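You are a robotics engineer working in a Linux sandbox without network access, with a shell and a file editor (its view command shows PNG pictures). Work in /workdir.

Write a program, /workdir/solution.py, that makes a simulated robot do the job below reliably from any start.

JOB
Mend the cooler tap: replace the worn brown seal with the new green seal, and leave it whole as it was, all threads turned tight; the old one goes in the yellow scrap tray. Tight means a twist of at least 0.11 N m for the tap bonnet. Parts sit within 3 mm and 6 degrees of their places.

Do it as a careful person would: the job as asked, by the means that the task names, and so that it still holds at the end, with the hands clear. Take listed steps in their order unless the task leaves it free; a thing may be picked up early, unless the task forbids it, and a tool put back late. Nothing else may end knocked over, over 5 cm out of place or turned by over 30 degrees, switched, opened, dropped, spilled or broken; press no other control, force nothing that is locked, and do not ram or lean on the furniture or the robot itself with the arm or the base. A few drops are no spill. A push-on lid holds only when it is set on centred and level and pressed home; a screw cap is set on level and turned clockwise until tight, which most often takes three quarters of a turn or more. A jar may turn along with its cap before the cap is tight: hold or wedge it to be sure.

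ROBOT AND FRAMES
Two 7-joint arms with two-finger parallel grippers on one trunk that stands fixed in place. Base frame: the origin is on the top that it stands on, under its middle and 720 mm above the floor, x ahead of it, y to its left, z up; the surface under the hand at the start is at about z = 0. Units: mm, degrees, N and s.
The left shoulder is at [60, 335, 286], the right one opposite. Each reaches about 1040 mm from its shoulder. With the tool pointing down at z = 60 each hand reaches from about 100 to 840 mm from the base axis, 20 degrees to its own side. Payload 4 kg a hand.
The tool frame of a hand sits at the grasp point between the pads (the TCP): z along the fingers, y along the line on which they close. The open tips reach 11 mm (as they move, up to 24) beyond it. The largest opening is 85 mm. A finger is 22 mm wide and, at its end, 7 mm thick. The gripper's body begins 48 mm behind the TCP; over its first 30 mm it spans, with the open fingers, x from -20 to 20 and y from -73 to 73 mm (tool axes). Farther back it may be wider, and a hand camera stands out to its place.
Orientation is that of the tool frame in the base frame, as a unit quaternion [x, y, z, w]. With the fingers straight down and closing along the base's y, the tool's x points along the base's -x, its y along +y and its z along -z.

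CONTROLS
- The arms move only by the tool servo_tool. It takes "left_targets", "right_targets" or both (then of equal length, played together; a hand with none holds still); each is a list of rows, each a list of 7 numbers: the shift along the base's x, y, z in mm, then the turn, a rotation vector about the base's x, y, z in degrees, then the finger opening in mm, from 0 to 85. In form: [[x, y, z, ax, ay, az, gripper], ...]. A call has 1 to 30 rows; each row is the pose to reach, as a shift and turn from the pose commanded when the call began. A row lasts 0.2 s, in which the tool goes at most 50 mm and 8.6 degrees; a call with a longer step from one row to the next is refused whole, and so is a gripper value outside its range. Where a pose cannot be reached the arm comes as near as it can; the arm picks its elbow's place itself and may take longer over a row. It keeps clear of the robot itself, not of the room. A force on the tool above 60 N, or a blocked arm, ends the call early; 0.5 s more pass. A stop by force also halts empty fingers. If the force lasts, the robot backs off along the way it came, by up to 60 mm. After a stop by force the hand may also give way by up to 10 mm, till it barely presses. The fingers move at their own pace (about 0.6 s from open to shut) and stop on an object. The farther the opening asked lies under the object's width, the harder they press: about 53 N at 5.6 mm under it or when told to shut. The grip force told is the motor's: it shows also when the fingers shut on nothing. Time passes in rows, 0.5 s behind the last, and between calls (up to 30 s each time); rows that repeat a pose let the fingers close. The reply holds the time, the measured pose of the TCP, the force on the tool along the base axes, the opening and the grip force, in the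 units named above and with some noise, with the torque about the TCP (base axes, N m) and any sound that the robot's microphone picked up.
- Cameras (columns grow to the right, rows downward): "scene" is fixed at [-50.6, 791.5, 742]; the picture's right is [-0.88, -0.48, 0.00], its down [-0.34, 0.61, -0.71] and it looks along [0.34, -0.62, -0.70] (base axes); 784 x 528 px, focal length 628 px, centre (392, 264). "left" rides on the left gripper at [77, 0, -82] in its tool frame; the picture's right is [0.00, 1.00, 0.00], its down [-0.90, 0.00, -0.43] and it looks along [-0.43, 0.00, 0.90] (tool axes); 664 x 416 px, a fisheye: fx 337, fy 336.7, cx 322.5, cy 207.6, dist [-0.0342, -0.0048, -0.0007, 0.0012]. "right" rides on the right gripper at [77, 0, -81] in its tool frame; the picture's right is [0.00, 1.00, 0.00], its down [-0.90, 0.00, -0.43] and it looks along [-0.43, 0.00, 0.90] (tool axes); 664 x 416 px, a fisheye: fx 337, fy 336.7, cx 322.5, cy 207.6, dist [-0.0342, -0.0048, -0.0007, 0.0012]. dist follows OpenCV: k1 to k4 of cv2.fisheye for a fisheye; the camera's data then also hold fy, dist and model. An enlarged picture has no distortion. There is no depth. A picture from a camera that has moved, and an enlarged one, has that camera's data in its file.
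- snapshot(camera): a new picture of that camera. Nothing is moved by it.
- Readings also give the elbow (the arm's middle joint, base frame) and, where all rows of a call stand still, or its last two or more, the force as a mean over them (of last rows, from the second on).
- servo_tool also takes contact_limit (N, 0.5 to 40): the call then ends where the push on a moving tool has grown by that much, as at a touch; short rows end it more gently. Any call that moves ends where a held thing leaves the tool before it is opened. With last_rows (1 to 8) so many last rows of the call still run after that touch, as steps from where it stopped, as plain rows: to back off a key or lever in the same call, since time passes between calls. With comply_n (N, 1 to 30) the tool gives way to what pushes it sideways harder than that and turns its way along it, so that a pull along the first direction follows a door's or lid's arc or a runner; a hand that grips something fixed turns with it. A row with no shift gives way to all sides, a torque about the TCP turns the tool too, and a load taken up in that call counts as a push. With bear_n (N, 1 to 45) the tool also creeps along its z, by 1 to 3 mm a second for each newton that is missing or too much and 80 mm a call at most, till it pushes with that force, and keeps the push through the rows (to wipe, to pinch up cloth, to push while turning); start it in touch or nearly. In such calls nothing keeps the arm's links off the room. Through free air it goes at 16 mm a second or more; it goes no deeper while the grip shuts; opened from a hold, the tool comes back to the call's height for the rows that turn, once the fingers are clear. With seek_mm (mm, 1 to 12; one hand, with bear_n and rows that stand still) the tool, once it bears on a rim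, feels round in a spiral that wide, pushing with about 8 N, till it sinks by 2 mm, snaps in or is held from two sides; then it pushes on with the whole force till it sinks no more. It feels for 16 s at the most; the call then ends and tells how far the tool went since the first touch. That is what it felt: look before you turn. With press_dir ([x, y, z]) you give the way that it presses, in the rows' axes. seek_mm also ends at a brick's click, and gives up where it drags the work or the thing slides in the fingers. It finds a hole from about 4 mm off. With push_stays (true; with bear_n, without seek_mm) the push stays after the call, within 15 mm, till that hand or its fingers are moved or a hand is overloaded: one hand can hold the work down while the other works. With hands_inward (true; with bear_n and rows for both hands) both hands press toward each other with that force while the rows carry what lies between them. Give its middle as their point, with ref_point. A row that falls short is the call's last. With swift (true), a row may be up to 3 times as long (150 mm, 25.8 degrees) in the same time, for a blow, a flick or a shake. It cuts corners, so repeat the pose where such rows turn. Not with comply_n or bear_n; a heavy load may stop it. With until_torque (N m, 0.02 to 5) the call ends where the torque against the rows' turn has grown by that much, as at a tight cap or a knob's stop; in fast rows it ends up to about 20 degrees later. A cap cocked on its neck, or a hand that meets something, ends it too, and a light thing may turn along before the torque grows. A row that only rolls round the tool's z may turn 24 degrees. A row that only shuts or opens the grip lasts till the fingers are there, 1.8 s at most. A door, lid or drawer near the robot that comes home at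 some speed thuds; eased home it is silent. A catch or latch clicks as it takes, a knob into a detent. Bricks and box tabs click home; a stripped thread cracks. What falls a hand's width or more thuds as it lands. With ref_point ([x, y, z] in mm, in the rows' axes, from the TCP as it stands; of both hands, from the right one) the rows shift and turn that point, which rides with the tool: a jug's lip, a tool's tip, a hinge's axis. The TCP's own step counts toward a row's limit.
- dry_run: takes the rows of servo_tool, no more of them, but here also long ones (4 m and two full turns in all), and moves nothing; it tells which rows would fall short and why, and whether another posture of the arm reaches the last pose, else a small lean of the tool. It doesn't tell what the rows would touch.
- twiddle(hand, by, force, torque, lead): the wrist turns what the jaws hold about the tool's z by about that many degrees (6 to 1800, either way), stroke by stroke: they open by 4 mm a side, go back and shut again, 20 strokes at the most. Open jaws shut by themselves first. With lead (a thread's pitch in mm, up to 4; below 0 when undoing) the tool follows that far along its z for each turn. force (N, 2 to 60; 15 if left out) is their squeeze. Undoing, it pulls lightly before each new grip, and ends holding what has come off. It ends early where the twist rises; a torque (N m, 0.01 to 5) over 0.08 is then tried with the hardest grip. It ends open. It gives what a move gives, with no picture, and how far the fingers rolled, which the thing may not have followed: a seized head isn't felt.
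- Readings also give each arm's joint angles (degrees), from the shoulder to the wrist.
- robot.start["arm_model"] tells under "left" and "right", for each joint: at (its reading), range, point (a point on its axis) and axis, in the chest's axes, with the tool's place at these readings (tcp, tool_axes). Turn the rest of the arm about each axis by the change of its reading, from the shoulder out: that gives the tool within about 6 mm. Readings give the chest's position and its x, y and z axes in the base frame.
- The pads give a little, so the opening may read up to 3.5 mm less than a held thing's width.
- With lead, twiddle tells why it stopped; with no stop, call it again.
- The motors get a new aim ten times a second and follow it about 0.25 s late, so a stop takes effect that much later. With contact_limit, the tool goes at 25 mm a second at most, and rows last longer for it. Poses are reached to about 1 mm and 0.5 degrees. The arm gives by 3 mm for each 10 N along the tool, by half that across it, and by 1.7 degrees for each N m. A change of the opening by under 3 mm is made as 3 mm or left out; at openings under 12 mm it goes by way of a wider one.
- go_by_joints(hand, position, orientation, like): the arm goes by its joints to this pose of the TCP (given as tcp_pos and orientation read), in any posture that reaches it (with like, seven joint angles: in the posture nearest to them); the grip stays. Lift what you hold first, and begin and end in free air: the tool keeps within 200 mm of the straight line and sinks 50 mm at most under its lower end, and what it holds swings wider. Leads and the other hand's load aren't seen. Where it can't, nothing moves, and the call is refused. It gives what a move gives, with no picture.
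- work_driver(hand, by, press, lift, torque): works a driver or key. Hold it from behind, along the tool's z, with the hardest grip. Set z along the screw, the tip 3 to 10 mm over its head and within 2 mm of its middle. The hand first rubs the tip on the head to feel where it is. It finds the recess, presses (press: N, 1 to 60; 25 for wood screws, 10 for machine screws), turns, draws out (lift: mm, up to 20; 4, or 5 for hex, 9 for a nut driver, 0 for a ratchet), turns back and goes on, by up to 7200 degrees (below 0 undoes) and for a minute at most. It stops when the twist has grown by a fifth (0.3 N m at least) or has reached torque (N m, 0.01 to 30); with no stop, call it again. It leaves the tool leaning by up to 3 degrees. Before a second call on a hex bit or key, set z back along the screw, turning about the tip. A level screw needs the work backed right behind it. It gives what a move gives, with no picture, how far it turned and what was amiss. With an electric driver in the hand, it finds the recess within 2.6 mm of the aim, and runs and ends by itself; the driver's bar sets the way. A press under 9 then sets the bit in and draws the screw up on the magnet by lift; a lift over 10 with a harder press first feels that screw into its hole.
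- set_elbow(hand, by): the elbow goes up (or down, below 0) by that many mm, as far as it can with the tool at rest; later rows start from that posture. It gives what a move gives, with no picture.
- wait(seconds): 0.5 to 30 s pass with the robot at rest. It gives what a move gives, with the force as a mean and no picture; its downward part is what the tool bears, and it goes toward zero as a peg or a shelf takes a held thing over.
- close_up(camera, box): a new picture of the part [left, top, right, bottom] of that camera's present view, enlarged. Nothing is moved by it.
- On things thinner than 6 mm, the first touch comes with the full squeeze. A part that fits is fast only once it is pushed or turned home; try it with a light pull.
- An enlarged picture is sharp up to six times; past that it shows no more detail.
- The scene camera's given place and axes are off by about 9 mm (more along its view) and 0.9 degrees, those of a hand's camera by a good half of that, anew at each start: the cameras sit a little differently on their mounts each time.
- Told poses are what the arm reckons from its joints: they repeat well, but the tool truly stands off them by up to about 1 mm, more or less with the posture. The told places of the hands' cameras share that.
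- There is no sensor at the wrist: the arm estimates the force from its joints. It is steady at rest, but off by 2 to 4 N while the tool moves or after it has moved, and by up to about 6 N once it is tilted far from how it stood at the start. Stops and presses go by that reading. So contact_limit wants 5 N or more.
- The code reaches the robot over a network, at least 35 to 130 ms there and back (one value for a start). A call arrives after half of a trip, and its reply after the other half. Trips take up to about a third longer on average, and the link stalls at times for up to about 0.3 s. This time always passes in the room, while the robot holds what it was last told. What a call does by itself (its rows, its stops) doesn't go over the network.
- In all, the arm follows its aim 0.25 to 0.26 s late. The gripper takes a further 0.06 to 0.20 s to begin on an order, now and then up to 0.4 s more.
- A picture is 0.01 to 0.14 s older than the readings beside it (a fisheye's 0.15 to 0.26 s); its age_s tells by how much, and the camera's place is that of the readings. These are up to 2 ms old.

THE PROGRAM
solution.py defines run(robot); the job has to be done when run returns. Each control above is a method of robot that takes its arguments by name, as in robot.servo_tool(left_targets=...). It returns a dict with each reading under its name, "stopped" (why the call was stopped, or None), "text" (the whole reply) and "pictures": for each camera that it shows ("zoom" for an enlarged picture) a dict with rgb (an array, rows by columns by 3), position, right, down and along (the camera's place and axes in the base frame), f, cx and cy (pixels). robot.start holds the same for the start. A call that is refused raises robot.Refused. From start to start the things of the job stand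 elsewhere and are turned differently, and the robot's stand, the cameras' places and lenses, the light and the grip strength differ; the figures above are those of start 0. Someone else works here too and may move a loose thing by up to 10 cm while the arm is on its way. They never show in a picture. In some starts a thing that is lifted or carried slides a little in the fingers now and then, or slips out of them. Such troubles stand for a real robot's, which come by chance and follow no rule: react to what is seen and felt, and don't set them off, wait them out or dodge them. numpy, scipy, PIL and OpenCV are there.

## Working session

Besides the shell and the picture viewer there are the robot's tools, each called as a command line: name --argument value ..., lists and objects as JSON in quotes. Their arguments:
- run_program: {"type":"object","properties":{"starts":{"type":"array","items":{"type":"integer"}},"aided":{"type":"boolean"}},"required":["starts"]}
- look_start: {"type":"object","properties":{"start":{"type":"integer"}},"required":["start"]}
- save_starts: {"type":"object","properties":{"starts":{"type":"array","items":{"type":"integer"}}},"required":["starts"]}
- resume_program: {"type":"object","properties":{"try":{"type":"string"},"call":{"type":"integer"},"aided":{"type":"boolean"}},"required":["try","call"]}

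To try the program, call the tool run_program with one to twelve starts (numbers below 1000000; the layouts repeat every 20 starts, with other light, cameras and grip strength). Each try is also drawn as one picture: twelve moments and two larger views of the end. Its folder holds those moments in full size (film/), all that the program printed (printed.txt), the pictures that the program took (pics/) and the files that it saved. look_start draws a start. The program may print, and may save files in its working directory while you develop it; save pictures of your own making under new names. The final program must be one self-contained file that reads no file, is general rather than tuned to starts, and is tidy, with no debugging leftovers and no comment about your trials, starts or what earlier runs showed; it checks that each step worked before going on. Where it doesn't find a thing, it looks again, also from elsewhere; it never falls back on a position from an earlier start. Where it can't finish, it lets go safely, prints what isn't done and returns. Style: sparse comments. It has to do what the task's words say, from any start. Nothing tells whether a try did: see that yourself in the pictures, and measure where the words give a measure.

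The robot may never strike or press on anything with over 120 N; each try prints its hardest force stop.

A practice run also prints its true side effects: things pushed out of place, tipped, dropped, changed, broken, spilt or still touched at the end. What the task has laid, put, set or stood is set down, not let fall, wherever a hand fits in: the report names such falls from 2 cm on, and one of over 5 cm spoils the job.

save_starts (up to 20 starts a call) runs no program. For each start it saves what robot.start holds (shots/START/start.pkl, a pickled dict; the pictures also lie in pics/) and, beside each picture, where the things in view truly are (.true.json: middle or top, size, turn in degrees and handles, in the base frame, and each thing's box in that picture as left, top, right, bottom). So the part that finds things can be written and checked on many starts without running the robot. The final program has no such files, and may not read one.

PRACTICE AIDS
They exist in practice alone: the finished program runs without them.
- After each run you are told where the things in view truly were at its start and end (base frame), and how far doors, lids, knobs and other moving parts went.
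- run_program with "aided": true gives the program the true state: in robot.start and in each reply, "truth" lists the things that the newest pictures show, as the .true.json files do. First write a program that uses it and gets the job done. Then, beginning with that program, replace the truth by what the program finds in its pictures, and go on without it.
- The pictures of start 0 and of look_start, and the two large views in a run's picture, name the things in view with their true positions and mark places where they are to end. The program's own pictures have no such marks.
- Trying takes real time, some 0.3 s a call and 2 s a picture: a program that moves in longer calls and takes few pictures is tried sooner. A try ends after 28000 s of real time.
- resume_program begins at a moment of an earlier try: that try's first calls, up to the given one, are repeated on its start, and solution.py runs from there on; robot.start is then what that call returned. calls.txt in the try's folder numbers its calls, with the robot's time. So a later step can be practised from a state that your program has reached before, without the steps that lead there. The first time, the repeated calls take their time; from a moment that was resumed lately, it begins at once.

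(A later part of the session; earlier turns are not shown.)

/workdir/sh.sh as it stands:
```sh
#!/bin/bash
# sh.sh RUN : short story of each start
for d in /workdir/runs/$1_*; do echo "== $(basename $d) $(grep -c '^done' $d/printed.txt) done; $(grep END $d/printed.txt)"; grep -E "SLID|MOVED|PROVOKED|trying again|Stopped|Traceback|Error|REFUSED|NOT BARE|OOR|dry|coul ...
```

run_program --starts '[1,2,7,9,11,12,13,14,15,16,17,19]' --aided true

```text
start 1: the program ran to its end; ended at 582 s after 368 calls; force stops 0; side effects: none; picture: runs/017_start1/film.png
truly, at the start (base frame, mm): new green seal middle [199.0, 183.0, 31.0], turned 133.0 degrees; tap bonnet middle [188.0, 0.0, 69.0], turned -90.0 degrees; blue tap paddle middle [167.0, 0.0, 97.0], turned -90.0 degrees; yellow scrap tray inside top [208.0, -220.0, 4.0], turned -90.0 degrees; cooler tap leaflet middle [532.0, -87.0, 133.0], turned -89.0 degrees; yellow scrap tray middle [208.0, -220.0, 13.0], turned -90.0 degrees; thing middle [379.0, -521.0, 43.0], turned 180.0 degrees
truly, at the end (base frame, mm): new green seal middle [188.0, 0.0, 71.0], turned 133.0 degrees; tap bonnet middle [188.0, 0.0, 69.0], turned -1.0 degrees; blue tap paddle middle [167.0, 0.0, 97.0], turned -89.0 degrees; worn brown seal middle [208.0, -219.0, 35.0], turned -150.0 degrees; yellow scrap tray inside top [208.0, -220.0, 4.0], turned -90.0 degrees; cooler tap leaflet middle [532.0, -87.0, 133.0], turned -89.0 degrees

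start 2: the program ran to its end; ended at 512 s after 321 calls; force stops 0; side effects: none; picture: runs/017_start2/film.png
truly, at the start (base frame, mm): new green seal middle [444.0, -33.0, 31.0], turned -104.0 degrees; tap bonnet middle [350.0, -62.0, 69.0], turned 0.0 degrees; blue tap paddle middle [350.0, -83.0, 97.0], turned 0.0 degrees; yellow scrap tray inside top [570.0, -42.0, 4.0], turned 0.0 degrees; cooler tap leaflet middle [401.0, 229.0, 133.0], turned 16.0 degrees; yellow scrap tray middle [570.0, -42.0, 13.0], turned 0.0 degrees
truly, at the end (base frame, mm): new green seal middle [350.0, -61.0, 71.0], turned -81.0 degrees; tap bonnet middle [350.0, -62.0, 69.0], turned 91.0 degrees; blue tap paddle middle [349.0, -83.0, 97.0], turned -2.0 degrees; worn brown seal middle [572.0, -43.0, 35.0], turned -15.0 degrees; yellow scrap tray inside top [570.0, -42.0, 4.0], turned 0.0 degrees

start 7: the program ran to its end; ended at 714 s after 449 calls; force stops 0; side effects: none; picture: runs/017_start7/film.png
truly, at the start (base frame, mm): new green seal middle [391.0, -167.0, 31.0], turned -125.0 degrees; tap bonnet middle [238.0, -350.0, 69.0], turned -90.0 degrees; blue tap paddle middle [217.0, -350.0, 97.0], turned -90.0 degrees; yellow scrap tray inside top [258.0, -570.0, 4.0], turned -90.0 degrees; thing middle [606.0, 172.0, 43.0], turned -180.0 degrees; thing middle [428.0, 171.0, 42.0], turned 180.0 degrees; cooler tap leaflet middle [529.0, -280.0, 133.0], turned -91.0 degrees; yellow scrap tray middle [258.0, -570.0, 13.0], turned -90.0 degrees
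truly, at the end (base frame, mm): tap bonnet middle [238.0, -350.0, 69.0], turned 5.0 degrees; blue tap paddle middle [217.0, -350.0, 97.0], turned -90.0 degrees; worn brown seal middle [258.0, -570.0, 35.0], turned 136.0 degrees; yellow scrap tray inside top [258.0, -570.0, 4.0], turned -90.0 degrees; thing middle [428.0, 171.0, 42.0], turned 180.0 degrees

start 9: the program ran to its end; ended at 574 s after 379 calls; force stops 0; side effects: none; picture: runs/017_start9/film.png
truly, at the start (base frame, mm): new green seal middle [196.0, 195.0, 31.0], turned -30.0 degrees; tap bonnet middle [188.0, 0.0, 69.0], turned -90.0 degrees; blue tap paddle middle [167.0, 0.0, 97.0], turned -90.0 degrees; yellow scrap tray inside top [208.0, -220.0, 4.0], turned -90.0 degrees; cooler tap leaflet middle [526.0, -112.0, 133.0], turned -93.0 degrees; yellow scrap tray middle [208.0, -220.0, 13.0], turned -90.0 degrees; thing middle [379.0, -521.0, 43.0], turned 180.0 degrees
truly, at the end (base frame, mm): tap bonnet middle [188.0, 0.0, 69.0], turned 12.0 degrees; blue tap paddle middle [167.0, 0.0, 97.0], turned -90.0 degrees; worn brown seal middle [207.0, -219.0, 35.0], turned -90.0 degrees; yellow scrap tray inside top [208.0, -220.0, 4.0], turned -90.0 degrees; cooler tap leaflet middle [526.0, -112.0, 133.0], turned -93.0 degrees

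start 11: the program ran to its end; ended at 516 s after 313 calls; force stops 0; side effects: none; picture: runs/017_start11/film.png
truly, at the start (base frame, mm): new green seal middle [165.0, -83.0, 31.0], turned 141.0 degrees; tap bonnet middle [350.0, -62.0, 69.0], turned 0.0 degrees; blue tap paddle middle [350.0, -83.0, 97.0], turned 0.0 degrees; yellow scrap tray inside top [570.0, -42.0, 4.0], turned 0.0 degrees; cooler tap leaflet middle [337.0, 202.0, 133.0], turned 2.0 degrees; yellow scrap tray middle [570.0, -42.0, 13.0], turned 0.0 degrees
truly, at the end (base frame, mm): new green seal middle [349.0, -62.0, 71.0], turned 124.0 degrees; tap bonnet middle [350.0, -62.0, 69.0], turned 104.0 degrees; blue tap paddle middle [349.0, -83.0, 97.0], turned -2.0 degrees; worn brown seal middle [571.0, -43.0, 35.0], turned -2.0 degrees; yellow scrap tray inside top [570.0, -42.0, 4.0], turned 0.0 degrees

start 12: the program ran to its end; ended at 528 s after 327 calls; force stops 0; side effects: none; picture: runs/017_start12/film.png
truly, at the start (base frame, mm): new green seal middle [358.0, -167.0, 31.0], turned -79.0 degrees; tap bonnet middle [350.0, -62.0, 69.0], turned 0.0 degrees; blue tap paddle middle [350.0, -83.0, 97.0], turned 0.0 degrees; yellow scrap tray inside top [570.0, -42.0, 4.0], turned 0.0 degrees; cooler tap leaflet middle [450.0, 174.0, 133.0], turned 11.0 degrees; yellow scrap tray middle [570.0, -42.0, 13.0], turned 0.0 degrees; thing middle [871.0, 129.0, 43.0], turned -90.0 degrees
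truly, at the end (base frame, mm): new green seal middle [350.0, -62.0, 71.0], turned -63.0 degrees; tap bonnet middle [350.0, -62.0, 69.0], turned 105.0 degrees; blue tap paddle middle [350.0, -83.0, 97.0], turned -1.0 degrees; worn brown seal middle [570.0, -43.0, 35.0], turned -17.0 degrees; yellow scrap tray inside top [570.0, -42.0, 4.0], turned 0.0 degrees

start 13: the program ran to its end; ended at 591 s after 384 calls; force stops 0; side effects: none; picture: runs/017_start13/film.png
truly, at the start (base frame, mm): new green seal middle [234.0, -54.0, 31.0], turned 153.0 degrees; tap bonnet middle [350.0, -62.0, 69.0], turned 0.0 degrees; blue tap paddle middle [350.0, -83.0, 97.0], turned 0.0 degrees; yellow scrap tray inside top [570.0, -42.0, 4.0], turned 0.0 degrees; cooler tap leaflet middle [467.0, 236.0, 133.0], turned -18.0 degrees; yellow scrap tray middle [570.0, -42.0, 13.0], turned 0.0 degrees
truly, at the end (base frame, mm): new green seal middle [350.0, -63.0, 71.0], turned 140.0 degrees; tap bonnet middle [350.0, -62.0, 69.0], turned 89.0 degrees; blue tap paddle middle [350.0, -83.0, 97.0], turned 0.0 degrees; worn brown seal middle [571.0, -42.0, 35.0], turned -6.0 degrees; yellow scrap tray inside top [570.0, -42.0, 4.0], turned 0.0 degrees

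start 14: the program ran to its end; ended at 681 s after 407 calls; force stops 0; side effects: none; picture: runs/017_start14/film.png
truly, at the start (base frame, mm): new green seal middle [119.0, 276.0, 31.0], turned -124.0 degrees; tap bonnet middle [238.0, 300.0, 69.0], turned -90.0 degrees; blue tap paddle middle [217.0, 300.0, 97.0], turned -90.0 degrees; yellow scrap tray inside top [258.0, 80.0, 4.0], turned -90.0 degrees; yellow scrap tray middle [258.0, 80.0, 13.0], turned -90.0 degrees; cooler tap leaflet middle [498.0, 284.0, 133.0], turned -108.0 degrees; thing middle [429.0, -221.0, 43.0], turned 180.0 degrees; thing middle [428.0, 821.0, 42.0], turned 180.0 degrees; thing middle [605.0, -219.0, 44.0], turned 180.0 degrees
truly, at the end (base frame, mm): new green seal middle [239.0, 300.0, 71.0], turned -36.0 degrees; tap bonnet middle [238.0, 300.0, 69.0], turned 26.0 degrees; blue tap paddle middle [217.0, 300.0, 97.0], turned -90.0 degrees; worn brown seal middle [260.0, 81.0, 35.0], turned -89.0 degrees; yellow scrap tray inside top [258.0, 80.0, 4.0], turned -90.0 degrees; yellow scrap tray middle [258.0, 80.0, 13.0], turned -90.0 degrees

start 15: the program ran to its end; ended at 810 s after 473 calls; force stops 0; side effects: none; picture: runs/017_start15/film.png
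truly, at the start (base frame, mm): new green seal middle [172.0, 206.0, 31.0], turned 148.0 degrees; tap bonnet middle [288.0, 300.0, 69.0], turned -90.0 degrees; blue tap paddle middle [267.0, 300.0, 97.0], turned -90.0 degrees; yellow scrap tray inside top [308.0, 80.0, 4.0], turned -90.0 degrees; yellow scrap tray middle [308.0, 80.0, 13.0], turned -90.0 degrees; thing middle [479.0, -221.0, 43.0], turned 180.0 degrees; cooler tap leaflet middle [534.0, 385.0, 133.0], turned -77.0 degrees; thing middle [655.0, -219.0, 44.0], turned 180.0 degrees
truly, at the end (base frame, mm): tap bonnet middle [288.0, 300.0, 69.0], turned -1.0 degrees; blue tap paddle middle [267.0, 299.0, 97.0], turned -87.0 degrees; worn brown seal middle [308.0, 80.0, 35.0], turned -105.0 degrees; yellow scrap tray inside top [308.0, 80.0, 4.0], turned -90.0 degrees; yellow scrap tray middle [308.0, 80.0, 13.0], turned -90.0 degrees

start 16: the program ran to its end; ended at 524 s after 349 calls; force stops 0; side effects: none; picture: runs/017_start16/film.png
truly, at the start (base frame, mm): new green seal middle [360.0, -188.0, 31.0], turned -52.0 degrees; tap bonnet middle [350.0, -62.0, 69.0], turned 0.0 degrees; blue tap paddle middle [350.0, -83.0, 97.0], turned 0.0 degrees; yellow scrap tray inside top [570.0, -42.0, 4.0], turned 0.0 degrees; cooler tap leaflet middle [473.0, 248.0, 133.0], turned -21.0 degrees; yellow scrap tray middle [570.0, -42.0, 13.0], turned 0.0 degrees
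truly, at the end (base frame, mm): new green seal middle [350.0, -62.0, 71.0], turned -34.0 degrees; tap bonnet middle [350.0, -62.0, 69.0], turned 105.0 degrees; blue tap paddle middle [350.0, -83.0, 97.0], turned 0.0 degrees; worn brown seal middle [570.0, -42.0, 35.0], turned -24.0 degrees; yellow scrap tray inside top [570.0, -42.0, 4.0], turned 0.0 degrees

start 17: the program ran to its end; ended at 573 s after 358 calls; force stops 0; side effects: none; picture: runs/017_start17/film.png
truly, at the start (base frame, mm): new green seal middle [203.0, 181.0, 31.0], turned 121.0 degrees; tap bonnet middle [188.0, 0.0, 69.0], turned -90.0 degrees; blue tap paddle middle [167.0, 0.0, 97.0], turned -90.0 degrees; yellow scrap tray inside top [208.0, -220.0, 4.0], turned -90.0 degrees; cooler tap leaflet middle [470.0, -119.0, 133.0], turned -110.0 degrees; yellow scrap tray middle [208.0, -220.0, 13.0], turned -90.0 degrees; thing middle [379.0, -521.0, 43.0], turned 180.0 degrees
truly, at the end (base frame, mm): tap bonnet middle [188.0, 0.0, 69.0], turned -4.0 degrees; blue tap paddle middle [167.0, 0.0, 97.0], turned -90.0 degrees; worn brown seal middle [209.0, -220.0, 35.0], turned -90.0 degrees; yellow scrap tray inside top [208.0, -220.0, 4.0], turned -90.0 degrees; cooler tap leaflet middle [470.0, -119.0, 133.0], turned -110.0 degrees

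start 19: the program ran to its end; ended at 575 s after 362 calls; force stops 0; side effects: none; picture: runs/017_start19/film.png
truly, at the start (base frame, mm): new green seal middle [343.0, 461.0, 31.0], turned -41.0 degrees; tap bonnet middle [288.0, 300.0, 69.0], turned -90.0 degrees; blue tap paddle middle [267.0, 300.0, 97.0], turned -90.0 degrees; yellow scrap tray inside top [308.0, 80.0, 4.0], turned -90.0 degrees; cooler tap leaflet middle [596.0, 259.0, 133.0], turned -92.0 degrees; yellow scrap tray middle [308.0, 80.0, 13.0], turned -90.0 degrees; thing middle [479.0, -221.0, 43.0], turned 180.0 degrees
truly, at the end (base frame, mm): new green seal middle [288.0, 300.0, 71.0], turned -42.0 degrees; tap bonnet middle [288.0, 300.0, 69.0], turned 1.0 degrees; blue tap paddle middle [267.0, 301.0, 97.0], turned -92.0 degrees; worn brown seal middle [308.0, 80.0, 35.0], turned -104.0 degrees; yellow scrap tray inside top [308.0, 80.0, 4.0], turned -90.0 degrees; yellow scrap tray middle [308.0, 80.0, 13.0], turned -90.0 degrees
```

```bash
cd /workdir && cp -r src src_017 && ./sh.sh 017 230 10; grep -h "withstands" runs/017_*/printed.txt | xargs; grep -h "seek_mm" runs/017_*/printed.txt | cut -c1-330
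```

```text
== 017_start1 9 done; [  582 #368] END real 736 | blue tap paddle [167.0, 0.0, 97.0] tilt 0 yaw -89.0 tap bonnet [188.0, 0.0, 69.0] tilt 0 yaw -1.0 tap spring [188.0, 1.0, 70.0] tilt 0 yaw -82.0 worn brown seal [208.0, -219.0, 35.0] tilt 0 yaw -150.0 new green seal [188.0, 0.0, 71.0] tilt 0 yaw 133.0
[  390 #266] SLID tap bonnet [ 0.9 -1.5 13.2  0. ] [ 1.2 -1.  10.1  0. ] at [188.7, -0.3, 139.1]
[  567 #355] SLID blue tap paddle [-21.   -0.3  16.8   0. ] [-21.6  -0.4  13.7   0. ] at [188.6, -0.2, 110.7]
== 017_start11 9 done; [  516 #313] END real 663 | blue tap paddle [349.0, -83.0, 97.0] tilt 0 yaw -2.0 tap bonnet [350.0, -62.0, 69.0] tilt 0 yaw 104.0 tap spring [350.0, -62.0, 70.0] tilt 0 yaw -21.0 worn brown seal [571.0, -43.0, 35.0] tilt 0 yaw -2.0 new green seal [349.0, -62.0, 71.0] tilt 0 yaw 124.0
[  168 #100] SLID tap bonnet [-0.1  0.4 13.1  0. ] [-0.7  0.6  7.8  1. ] at [480.1, -180.7, 149.8]
[  505 #303] SLID blue tap paddle [-21.2   0.   16.8   0. ] [-21.7  -1.1  13.4   0. ] at [349.9, -61.3, 110.5]
== 017_start12 9 done; [  528 #327] END real 654 | blue tap paddle [350.0, -83.0, 97.0] tilt 0 yaw -1.0 tap bonnet [350.0, -62.0, 69.0] tilt 0 yaw 105.0 tap spring [350.0, -63.0, 70.0] tilt 0 yaw -1.0 worn brown seal [570.0, -43.0, 35.0] tilt 0 yaw -17.0 new green seal [350.0, -62.0, 71.0] tilt 0 yaw -63.0
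== 017_start13 9 done; [  591 #384] END real 765 | blue tap paddle [350.0, -83.0, 97.0] tilt 0 yaw 0.0 tap bonnet [350.0, -62.0, 69.0] tilt 0 yaw 89.0 tap spring [350.0, -63.0, 70.0] tilt 0 yaw 4.0 worn brown seal [571.0, -42.0, 35.0] tilt 0 yaw -6.0 new green seal [350.0, -63.0, 71.0] tilt 0 yaw 140.0
[  166 #100] SLID tap bonnet [-0.3 -0.3 14.7  0. ] [-0.5  0.1  8.6  0. ] at [440.8, -201.5, 149.6]
the paddle points the wrong way; trying again
[  517 #337] SLID blue tap paddle [-20.4   1.   17.5   0. ] [ 36.3 -84.  136.6   7. ] at [339.6, -201.2, 149.8]
a part slipped out of the fingers; trying again
== 017_start14 9 done; [  681 #407] END real 852 | blue tap paddle [217.0, 300.0, 97.0] tilt 0 yaw -90.0 tap bonnet [238.0, 300.0, 69.0] tilt 0 yaw 26.0 tap spring [239.0, 300.0, 70.0] tilt 0 yaw -83.0 worn brown seal [260.0, 81.0, 35.0] tilt 0 yaw -89.0 new green seal [239.0, 300.0, 71.0] tilt 0 yaw -36.0
[   74 #53] SLID blue tap paddle [-20.5   0.6  16.9   0. ] [-92.1  24.7 133.7  92. ] at [139.6, 160.0, 149.6]
a part slipped out of the fingers; trying again
[  231 #146] SLID worn brown seal [-0.6  0.2 23.9  0. ] [-0.5 -0.1 26.9  1. ] at [258.3, 84.4, 189.9]
== 017_start15 9 done; [  810 #473] END real 984 | blue tap paddle [267.0, 299.0, 97.0] tilt 0 yaw -87.0 tap bonnet [288.0, 300.0, 69.0] tilt 0 yaw -1.0 tap spring [289.0, 301.0, 70.0] tilt 0 yaw -81.0 worn brown seal [308.0, 80.0, 35.0] tilt 0 yaw -105.0 new green seal [288.0, 300.0, 71.0] tilt 0 yaw -150.0
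[  175 #97] SLID tap bonnet [-0.6 -0.4 11.5  1. ] [-1.  -0.9  6.4  1. ] at [459.0, 21.3, 150.4]
[  512 #301] SLID blue tap paddle [-21.9   0.8  17.2   0. ] [-13.   16.  134.9 115. ] at [231.2, 220.9, 148.7]
a part slipped out of the fingers; trying again
[  515 #302] MOVED blue tap paddle [219.0, 203.0, 14.0] [214.0, 187.0, 8.0] tilt 169 yaw -121.0
the fingers missed the paddle; trying again
a part slipped out of the fingers; trying again
[  789 #460] SLID blue tap paddle [21.1 -0.7 16.5  0. ] [22.  -0.7 13.7  0. ] at [288.9, 300.1, 110.8]
== 017_start16 9 done; [  524 #349] END real 669 | blue tap paddle [350.0, -83.0, 97.0] tilt 0 yaw 0.0 tap bonnet [350.0, -62.0, 69.0] tilt 0 yaw 105.0 tap spring [349.0, -61.0, 70.0] tilt 0 yaw 21.0 worn brown seal [570.0, -42.0, 35.0] tilt 0 yaw -24.0 new green seal [350.0, -62.0, 71.0] tilt 0 yaw -34.0
a part slipped out of the fingers; trying again
== 017_start17 9 done; [  573 #358] END real 717 | blue tap paddle [167.0, 0.0, 97.0] tilt 0 yaw -90.0 tap bonnet [188.0, 0.0, 69.0] tilt 0 yaw -4.0 tap spring [188.0, 0.0, 70.0] tilt 0 yaw -96.0 worn brown seal [209.0, -220.0, 35.0] tilt 0 yaw -90.0 new green seal [188.0, 0.0, 71.0] tilt 0 yaw 76.0
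[  560 #347] SLID blue tap paddle [-21.2  -0.6  16.4   0. ] [-21.5  -0.7  13.7   0. ] at [188.5, -0.3, 110.7]
== 017_start19 9 done; [  575 #362] END real 738 | blue tap paddle [267.0, 301.0, 97.0] tilt 0 yaw -92.0 tap bonnet [288.0, 300.0, 69.0] tilt 0 yaw 1.0 tap spring [288.0, 301.0, 70.0] tilt 0 yaw -84.0 worn brown seal [308.0, 80.0, 35.0] tilt 0 yaw -104.0 new green seal [288.0, 300.0, 71.0] tilt 0 yaw -42.0
== 017_start2 9 done; [  512 #321] END real 664 | blue tap paddle [349.0, -83.0, 97.0] tilt 0 yaw -2.0 tap bonnet [350.0, -62.0, 69.0] tilt 0 yaw 91.0 tap spring [350.0, -61.0, 70.0] tilt 0 yaw 24.0 worn brown seal [572.0, -43.0, 35.0] tilt 0 yaw -15.0 new green seal [350.0, -61.0, 71.0] tilt 0 yaw -81.0
== 017_start7 9 done; [  714 #449] END real 866 | blue tap paddle [217.0, -350.0, 97.0] tilt 0 yaw -90.0 tap bonnet [238.0, -350.0, 69.0] tilt 0 yaw 5.0 tap spring [238.0, -351.0, 70.0] tilt 0 yaw 14.0 worn brown seal [258.0, -570.0, 35.0] tilt 0 yaw 136.0 new green seal [238.0, -349.0, 71.0] tilt 0 yaw -140.0
[  234 #144] SLID worn brown seal [ 0.3 -0.4 23.4  0. ] [-0.8 -0.5 23.8 45. ] at [258.5, -444.8, 140.5]
[  243 #148] SLID worn brown seal [-0.8 -0.5 23.8 45. ] [-0.5 -0.3 23.4  0. ] at [159.7, 20.5, 150.4]
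[  413 #263] MOVED tap spring [360.0, -260.0, 12.0] [405.0, -171.0, 12.0] tilt 0 yaw -76.0
the spring is not as it was; trying again
== 017_start9 9 done; [  574 #379] END real 748 | blue tap paddle [167.0, 0.0, 97.0] tilt 0 yaw -90.0 tap bonnet [188.0, 0.0, 69.0] tilt 0 yaw 12.0 tap spring [189.0, 0.0, 70.0] tilt 0 yaw -96.0 worn brown seal [207.0, -219.0, 35.0] tilt 0 yaw -90.0 new green seal [188.0, 0.0, 71.0] tilt 0 yaw -59.0
[  168 #103] SLID tap bonnet [ 0.7  0.4 12.6  1. ] [ 0.9 -0.2  9.3  1. ] at [320.0, 239.1, 27.3]
[  345 #234] MOVED tap bonnet [320.0, 240.0, 17.0] [285.0, 331.0, 17.0] tilt 0 yaw 57.0
the bonnet is not as it was; trying again
[  559 #366] SLID blue tap paddle [-21.8   0.8  16.3   0. ] [-22.    0.1  13.2   0. ] at [188.9, 0.2, 110.3]
the bonnet withstands 0.58 N m the bonnet withstands 0.32 N m the bonnet withstands 0.51 N m the bonnet withstands 0.46 N m the bonnet withstands 0.62 N m the bonnet withstands 0.60 N m the bonnet withstands 0.30 N m the bonnet withstands 0.74 N m the bonnet withstands 0.57 N m the bonnet withstands 0.49 N m the bonnet withstands 0.47 N m the bonnet withstands 0.55 N m
[  386 #249] servo_tool {'seek_mm': 4} right [351.0, -62.2, 91.1] F [2.3, -0.9, 1.6] Tz 0.21 w 38.7 [ 35  30 -11 114   9  36  -6] stopped in row 5 (right hand): it sank and bears again, or is held from two sides  
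[  359 #244] servo_tool {'seek_mm': 4} right [349.1, -61.8, 92.0] F [-0.2, 0.8, 0.7] Tz 0.28 w 37.5 [ 46  29   5 114  -4  36   7] stopped in row 5 (right hand): it sank and bears again, or is held from two sides  
[  385 #239] servo_tool {'seek_mm': 4} right [288.4, 300.9, 91.2] F [0.8, -1.6, 1.6] Tz -0.12 w 37.6 [72 61  5 45 -5 74  6] stopped in row 5 (right hand): it sank and bears again, or is held from two sides  
[  380 #265] servo_tool {'seek_mm': 4} right [349.7, -61.8, 91.9] F [0.2, 1.3, 1.4] Tz 0.11 w 38.9 [ 43  29   1 114  -1  37   3] stopped in row 5 (right hand): it sank and bears again, or is held from two sides  
[  416 #269] servo_tool {'seek_mm': 4} left [188.1, 0.7, 90.9] F [0.0, -0.8, 1.7] Tz 0.07 w 38.0 [ 58  27 -14 121  12  33  -5] stopped in row 5 (left hand): it sank and bears again, or is held from two sides  
[  421 #277] servo_tool {'seek_mm': 4} right [288.1, 299.8, 91.1] F [-0.1, -0.2, 1.2] Tz -0.03 w 37.7 [72 61  6 46 -6 73  7] stopped in row 5 (right hand): it sank and bears again, or is held from two sides  
[  434 #299] servo_tool {'seek_mm': 4} left [187.6, 0.2, 91.1] F [1.2, 0.8, 0.4] Tz 0.18 w 38.8 [ 73  26   6 122  -5  33  12] stopped in row 5 (left hand): it sank and bears again, or is held from two sides  
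```

```bash
cd /workdir && grep -B8 -A14 "slipped" runs/017_start16/printed.txt | cut -c1-240; echo ======; sed -n '/screw the bonnet tight/,$p' runs/017_start15/printed.txt | cut -c1-240
```

```text
[  253 #169] pick -> True right [ 359.2 -187.8  151. ] 5 0  | new green seal [360.0, -188.0, 128.0] tilt 0 yaw -50.0
[  269 #180] servo_tool {'contact_limit': 7} right [349.6, -62.7, 95.2] F [0.0, 0.5, 2.0] Tz 0.08 w 5.6 [ 47  29   6 114  -4  38   7] stopped in row 15 (right hand): TOUCH  
[  269 #180] insert -> [349.2 -62.4  93.5] right [349.6 -62.7  95.2] 2 0  | new green seal [350.0, -63.0, 71.0] tilt 0 yaw -34.0
[  276 #188] fit on_axis STEM p [349.4 -62.2  39.4] yaw -89.4 up 1.0 score 0.56 err [-0.6 -0.2 -1.1] -34.0 0 cpu 0.2 log 10
done: put the new seal in
[  279 #193] fit recognise SPRING p [200.2  40.    0. ] yaw 1.0 up 1.0 score 0.52 err [-0.8  0.  -0. ] 30.0 0 cpu 0.4 log 11
[  285 #197] fit recognise SPRING p [199.9  40.4   0. ] yaw 1.2 up 1.0 score 0.55 err [-1.1  0.4 -0. ] 30.0 0 cpu 0.5 log 12
[  294 #203] servo_tool {} right [200.7, 40.5, 103.5] F [-0.9, -0.2, 0.8] Tz 0.02 w 0.0 [ 66  28  -4 113   3  39   3] stopped in row 6 (right hand): the held thing left the tool  
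a part slipped out of the fingers; trying again
[  303 #212] fit recognise SPRING p [201.1  38.    0. ] yaw -1.2 up 1.0 score 0.5 err [-0.9  0.  -0. ] 9.0 0 cpu 0.4 log 13
[  303 #212] search -> None right [201.3  40.1 220. ] 6 0  | tap spring [202.0, 38.0, 12.0] tilt 0 yaw 9.0
[  306 #217] fit recognise SPRING p [200.5  38.2   0. ] yaw -5.2 up 1.0 score 0.55 err [-1.5  0.2 -0. ] 9.0 0 cpu 0.4 log 14
[  312 #221] fit recognise SPRING p [200.9  38.4   0. ] yaw 2.4 up 1.0 score 0.58 err [-1.1  0.4 -0. ] 9.0 0 cpu 0.4 log 15
[  319 #224] pick -> True right [201.3  38.3 149.9] -24 0  | tap spring [202.0, 38.0, 128.0] tilt 0 yaw 20.0
[  333 #232] servo_tool {'contact_limit': 7} right [349.0, -61.2, 89.6] F [-0.3, -0.9, 2.7] Tz 0.03 w 14.0 [ 45  30   2 114  -2  37   4] stopped in row 24 (right hand): TOUCH  
[  333 #232] insert -> [348.7 -62.2  92. ] right [349.  -61.2  89.6] 2 0  | tap spring [349.0, -61.0, 69.0] tilt 0 yaw 21.0
[  340 #241] fit on_axis SPRING p [348.7 -61.5  57.2] yaw -89.4 up 1.0 score 0.5 err [-0.3 -0.5 -0.8] 21.0 0 cpu 0.3 log 16
done: put the spring in
[  344 #246] fit recognise BONNET p [ 479.4 -180.6    0. ] yaw -1.8 up 1.0 score 0.56 err [-0.6  0.4  0.1] 75.0 0 cpu 0.6 log 17
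[  350 #250] fit recognise BONNET p [ 479.4 -180.4    0. ] yaw 4.2 up 1.0 score 0.52 err [-0.6  0.6  0.1] 75.0 0 cpu 0.6 log 18
[  359 #255] pick -> True right [ 478.9 -180.8  149.8] -5 0  | tap bonnet [479.0, -181.0, 136.0] tilt 1 yaw 75.0
[  373 #264] servo_tool {'contact_limit': 7} right [349.7, -61.8, 91.9] F [0.4, 0.7, 1.2] Tz 0.02 w 38.9 [ 44  29   1 114  -1  37   3] stopped in row 22 (right hand): TOUCH  
[  380 #265] servo_tool {'seek_mm': 4} right [349.7, -61.8, 91.9] F [0.2, 1.3, 1.4] Tz 0.11 w 38.9 [ 43  29   1 114  -1  37   3] stopped in row 5 (right hand): it sank and bears again, or is held from two sides  
======
done: screw the bonnet tight
[  494 #291] fit recognise PADDLE p [140.  100.3   0. ] yaw -169.6 up 1.0 score 0.66 err [ 0.6  0.6 -0.5] -80.0 0 cpu 1.5 log 17
[  501 #295] fit recognise PADDLE p [140.  100.4   0. ] yaw -169.8 up 1.0 score 0.65 err [ 0.6  0.7 -0.5] -80.0 0 cpu 1.1 log 18
[  511 #299] pick -> True right [140.4 100.6 150.2] -69 0  | blue tap paddle [119.0, 96.0, 133.0] tilt 0 yaw -80.0
[  512 #301] SLID blue tap paddle [-21.9   0.8  17.2   0. ] [-13.   16.  134.9 115. ] at [231.2, 220.9, 148.7]
[  512 #301] servo_tool {} right [231.2, 220.9, 148.7] F [2.3, 0.4, 0.2] Tz -0.18 w 0.0 [ 82  45  19  71 -14  67 -59] stopped in row 5 (right hand): the held thing left the tool thud 
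a part slipped out of the fingers; trying again
[  515 #302] MOVED blue tap paddle [219.0, 203.0, 14.0] [214.0, 187.0, 8.0] tilt 169 yaw -121.0
[  518 #309] fit recognise PADDLE p [197.5 196.8  21. ] yaw -30.0 up -0.98 score 0.67 err [-0.3  0.4 -0. ] -121.0 169 cpu 1.6 log 19
[  518 #309] search -> None right [231.5 220.9 219.8] -58 0  | blue tap paddle [214.0, 187.0, 8.0] tilt 169 yaw -121.0
[  527 #312] go_by_joints {} right [376.4, 40.0, 657.8] F [2.1, -0.6, 1.7] Tz -0.01 w 42.9 [49  4  0 49  0 86  0]   
[  529 #313] go_by_joints {} right [353.3, 13.0, 1082.2] F [4.7, 1.1, 0.5] Tz 0.16 w 42.9 [47  2 -2 24  0 46  0]   
[  532 #314] go_by_joints {} left [464.0, 600.4, 657.1] F [-0.2, -0.2, -1.0] Tz 0.06 w 85.1 [-28   4   7  51  -1  84   0]   
[  534 #315] go_by_joints {} left [408.8, 563.7, 430.8] F [1.2, 0.8, -1.5] Tz 0.1 w 85.1 [-33  15   2  66   0  98   0]   
[  560 #339] calibrate [180. 560.   0.] 6 [-4.3, -2.6, 0.1, 0.19, -0.37, 0.16] [101.7 108.  109.4]
[  574 #346] fit recognise PADDLE p [198.2 198.4  21. ] yaw -32.4 up -0.98 score 0.65 err [ 0.1  1.4 -0. ] -121.0 169 cpu 1.6 log 20
[  582 #350] fit recognise PADDLE p [199.3 199.6  21. ] yaw -34.6 up -0.98 score 0.64 err [ 0.7  2.  -0. ] -121.0 169 cpu 0.9 log 21
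the fingers missed the paddle; trying again
[  597 #360] fit recognise PADDLE p [198.2 198.7  21. ] yaw -32.8 up -0.98 score 0.63 err [-0.   1.5 -0. ] -121.0 169 cpu 1.1 log 22
[  604 #364] fit recognise PADDLE p [199.  199.6  21. ] yaw -35.0 up -0.98 score 0.63 err [ 0.4  1.9 -0. ] -121.0 169 cpu 0.7 log 23
[  617 #370] pick -> True left [195.6 161.8 148.5] -74 -36  | blue tap paddle [199.0, 167.0, 133.0] tilt 170 yaw -122.0
[  632 #377] servo_tool {'contact_limit': 7} left [462.1, 37.0, 22.3] F [1.3, -2.5, 1.2] Tz -0.23 w 62.4 [-14  69 -39 134  18 -45  52] stopped in row 10 (left hand): TOUCH  
[  636 #379] set_down -> True left [444.4  68.9 150.2] -25 54  | blue tap paddle [471.0, 22.0, 15.0] tilt 90 yaw -100.0
[  646 #386] fit recognise PADDLE p [447.4  21.9  14.6] yaw 26.8 up 0.0 score 0.66 err [-0.8  0.7 -0.4] -100.0 90 cpu 1.5 log 24
[  653 #390] fit recognise PADDLE p [447.   22.2  14.6] yaw 27.4 up 0.0 score 0.62 err [-1.2  1.2 -0.4] -100.0 90 cpu 1.1 log 25
[  665 #396] servo_tool {} left [480.2, 1.8, 149.8] F [1.0, 0.1, -2.8] Tz 0.22 w 35.5 [ 35  54 -18  56  19  92  12] stopped in row 10 (left hand): the held thing left the tool thud 
a part slipped out of the fingers; trying again
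[  672 #404] fit recognise PADDLE p [539.9 -99.9  14.6] yaw 169.0 up 0.0 score 0.53 err [-0.7 -0.5 -0.4] 41.0 90 cpu 1.3 log 26
[  672 #404] search -> None left [479.6   1.9 220.2] -22 0  | blue tap paddle [522.0, -86.0, 15.0] tilt 90 yaw 41.0
[  681 #409] fit recognise PADDLE p [ 540.  -101.6   14.6] yaw 168.2 up 0.0 score 0.66 err [-0.4 -2.  -0.4] 41.0 90 cpu 1.6 log 27
[  689 #413] fit recognise PADDLE p [ 540.2 -102.7   14.6] yaw 169.6 up 0.0 score 0.69 err [-0.5 -3.6 -0.4] 41.0 90 cpu 1.0 log 28
[  701 #419] pick -> True left [527.8 -51.7 150.4] 119 -36  | blue tap paddle [527.0, -60.0, 142.0] tilt 90 yaw 39.0
[  715 #426] servo_tool {'contact_limit': 7} left [496.3, 42.1, 19.8] F [-0.9, -3.2, -0.2] Tz 0.35 w 62.1 [ 83  70  47 134  -2 -49 -59] stopped in row 11 (left hand): TOUCH  
[  719 #428] set_down -> True left [462.4  52.  150.1] 20 54  | blue tap paddle [504.0, 40.0, 10.0] tilt 0 yaw 165.0
[  735 #434] go_by_joints {} left [464.5, 600.7, 657.2] F [-0.8, -2.0, -0.6] Tz -0.04 w 85.1 [-32   4   3  50   0  85   0]   
[  738 #435] go_by_joints {} left [435.6, 581.2, 1082.2] F [-0.4, -4.4, -0.3] Tz 0.28 w 85.1 [-30   2   5  25  -1  45   0]   
[  741 #436] go_by_joints {} right [376.2, 38.9, 657.1] F [1.9, -1.6, 2.4] Tz 0.02 w 42.9 [45  4 -5 50  1 85  0]   
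[  742 #437] go_by_joints {} right [333.8, -10.5, 430.9] F [1.4, 1.5, 1.7] Tz 0.01 w 42.9 [48 15 -1 66  0 98  0]   
[  746 #442] fit recognise PADDLE p [499.9  19.1   0. ] yaw 76.0 up 1.0 score 0.66 err [ 0.9 -0.7 -0.5] 165.0 0 cpu 1.5 log 29
[  753 #446] fit recognise PADDLE p [500.1  19.3   0. ] yaw 74.6 up 1.0 score 0.65 err [ 1.6 -0.7 -0.5] 165.0 0 cpu 1.0 log 30
[  763 #450] pick -> True right [499.9  19.5 149.5] 36 0  | blue tap paddle [505.0, 40.0, 133.0] tilt 0 yaw 166.0
[  783 #458] servo_tool {'contact_limit': 7} right [288.7, 300.4, 114.1] F [2.5, 0.5, 2.2] Tz -0.25 w 20.0 [ 64  62 -19  43  17  78 104] stopped in row 13 (right hand): TOUCH  
[  783 #458] insert -> [288.3 300.7 113.2] right [288.7 300.4 114.1] 111 0  | blue tap paddle [267.0, 299.0, 98.0] tilt 0 yaw -87.0
[  789 #460] SLID blue tap paddle [21.1 -0.7 16.5  0. ] [22.  -0.7 13.7  0. ] at [288.9, 300.1, 110.8]
[  789 #460] servo_tool {'contact_limit': 40} right [288.9, 300.1, 110.8] F [-3.5, -21.0, 46.2] Tz -0.15 w 20.0 [ 64  61 -18  43  17  77 104]  snap 
[  803 #470] fit on_axis PADDLE p [288.4 300.   86.8] yaw -176.8 up 1.0 score 0.65 err [ 0.7 -0.2 -0.7] -87.0 0 cpu 1.1 log 31
done: press the paddle on
[  810 #473] END real 984 | blue tap paddle [267.0, 299.0, 97.0] tilt 0 yaw -87.0 tap bonnet [288.0, 300.0, 69.0] tilt 0 yaw -1.0 tap spring [289.0, 301.0, 70.0] tilt 0 yaw -81.0 worn brown seal [308.0, 80.0, 35.0] tilt 0 yaw -105.0 new gre
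                                                                                                                                                                                                                                                
```

```bash
cd /workdir && sed -n '/screw the bonnet tight/,$p' runs/017_start13/printed.txt | cut -c1-240; echo; for n in 1 11 15 7 2; do echo == $n; grep -A7 -m3 "insert/screw_on" runs/017_start$n/trace.txt | cut -c1-260 | head -9; done; grep -h "insert" runs/017_start1/trace.txt | head -3
```

```text
done: screw the bonnet tight
[  458 #296] fit recognise PADDLE p [ 339.3 -199.9    0. ] yaw -119.0 up 1.0 score 0.68 err [ 0.3  0.9 -0.5] -29.0 0 cpu 1.1 log 17
[  464 #300] fit recognise PADDLE p [ 339.4 -200.2    0. ] yaw -119.2 up 1.0 score 0.67 err [ 0.3  0.7 -0.5] -29.0 0 cpu 0.8 log 18
[  475 #306] pick -> True right [ 339.6 -199.6  150.2] 36 0  | blue tap paddle [330.0, -218.0, 133.0] tilt 1 yaw -30.0
[  490 #317] servo_tool {'contact_limit': 7} right [349.4, -62.3, 114.5] F [-0.5, 1.3, 0.8] Tz 0.29 w 19.9 [ 25  29 -24 112  17  42  30] stopped in row 12 (right hand): TOUCH  
[  490 #317] insert -> [349.8 -62.1 113.8] right [349.4 -62.3 114.5] 46 0  | blue tap paddle [348.0, -83.0, 98.0] tilt 2 yaw -5.0
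[  492 #318] servo_tool {'contact_limit': 30} right [349.1, -62.3, 112.3] F [-0.7, 1.4, -1.5] Tz 0.4 w 19.9 [ 25  29 -24 112  17  42  30] stopped in row 11 (right hand): TOUCH snap 
[  499 #326] fit on_axis PADDLE p [349.5 -61.5  87.5] yaw -95.2 up 1.0 score 0.64 err [-0.4  0.8  0. ] -5.0 0 cpu 1.3 log 19
the paddle points the wrong way; trying again
[  512 #334] servo_tool {} right [348.8, -62.6, 126.5] F [0.1, 1.4, -0.4] Tz 0.12 w 19.9 [ 25  28 -24 111  16  44  26]  pop 
[  517 #337] SLID blue tap paddle [-20.4   1.   17.5   0. ] [ 36.3 -84.  136.6   7. ] at [339.6, -201.2, 149.8]
[  517 #337] servo_tool {} right [339.6, -201.2, 149.8] F [0.2, 1.3, 0.1] Tz 0.06 w 0.0 [  9  15 -19 124   7  42  27] stopped in row 7 (right hand): the held thing left the tool  
a part slipped out of the fingers; trying again
[  523 #345] fit recognise PADDLE p [ 262.4 -121.5    0. ] yaw -20.0 up 1.0 score 0.68 err [-1.1  1.4 -0.5] 70.0 0 cpu 1.4 log 20
[  523 #345] search -> None right [ 339.2 -201.8  220.7] 35 0  | blue tap paddle [283.0, -130.0, 10.0] tilt 0 yaw 70.0
[  530 #350] fit recognise PADDLE p [ 261.8 -122.1    0. ] yaw -20.8 up 1.0 score 0.69 err [-1.8  0.5 -0.5] 70.0 0 cpu 1.5 log 21
[  537 #354] fit recognise PADDLE p [ 262.3 -122.5    0. ] yaw -21.0 up 1.0 score 0.67 err [-1.3  0.  -0.5] 70.0 0 cpu 1.1 log 22
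[  548 #360] pick -> True right [ 261.8 -123.   150.7] -67 0  | blue tap paddle [282.0, -130.0, 134.0] tilt 0 yaw 69.0
[  569 #369] servo_tool {'contact_limit': 7} right [349.6, -61.9, 114.2] F [-2.0, 1.4, 1.3] Tz 0.25 w 19.9 [  70   30   38  113  -26   45 -107] stopped in row 11 (right hand): TOUCH  
[  569 #369] insert -> [350.  -61.8 113.3] right [349.6 -61.9 114.2] -134 0  | blue tap paddle [350.0, -83.0, 98.0] tilt 0 yaw 0.0
[  572 #370] servo_tool {'contact_limit': 30} right [349.3, -61.8, 112.3] F [-0.9, 1.4, 0.7] Tz 0.32 w 19.9 [  70   30   38  114  -27   45 -107] stopped in row 10 (right hand): TOUCH snap 
[  586 #381] fit on_axis PADDLE p [349.5 -61.5  87.4] yaw -90.6 up 1.0 score 0.64 err [-0.8  0.7 -0.1] 0.0 0 cpu 1.1 log 23
done: press the paddle on
[  591 #384] END real 765 | blue tap paddle [350.0, -83.0, 97.0] tilt 0 yaw 0.0 tap bonnet [350.0, -62.0, 69.0] tilt 0 yaw 89.0 tap spring [350.0, -63.0, 70.0] tilt 0 yaw 4.0 worn brown seal [571.0, -42.0, 35.0] tilt 0 yaw -6.0 new green se
                                                                                                                                                                                                                                                

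== 1
== 11
== 15
== 7
== 2
#205 t311 go/insert servo_tool right [189.5, -0.1, 149.8] F[-0.9, -2.5, 1.8] T[0.28, -0.08, 0.15] w5.5 j[ 69  19   0 117   0  44   6] | pad[278.0, 143.0, 10.0]/0 bon[318.0, 241.0, 17.0]/0 spr[340.0, -99.0, 12.0]/0 wor[208.0, -219.0, 35.0]/0 new[189.0, 0.0, 126.0]/0 
#206 t313 go/insert servo_tool right [189.3, -0.7, 125.5] F[0.3, -1.1, 1.2] T[0.23, 0.14, 0.2] w5.5 j[ 68  22   0 119  -1  40   8] | pad[278.0, 143.0, 10.0]/0 bon[318.0, 241.0, 17.0]/0 spr[340.0, -99.0, 12.0]/0 wor[208.0, -219.0, 35.0]/0 new[188.0, -1.0, 103.0]/0 
#236 t350 go/insert servo_tool right [188.6, -1.4, 149.8] F[0.9, -2.5, 1.0] T[0.38, 0.12, 0.06] w14.0 j[ 68  18  -1 118   0  44   6] | pad[278.0, 143.0, 10.0]/0 bon[318.0, 241.0, 17.0]/0 spr[188.0, 0.0, 128.0]/0 wor[208.0, -219.0, 35.0]/0 new[189.0, 0.0, 71.0]/0 
```

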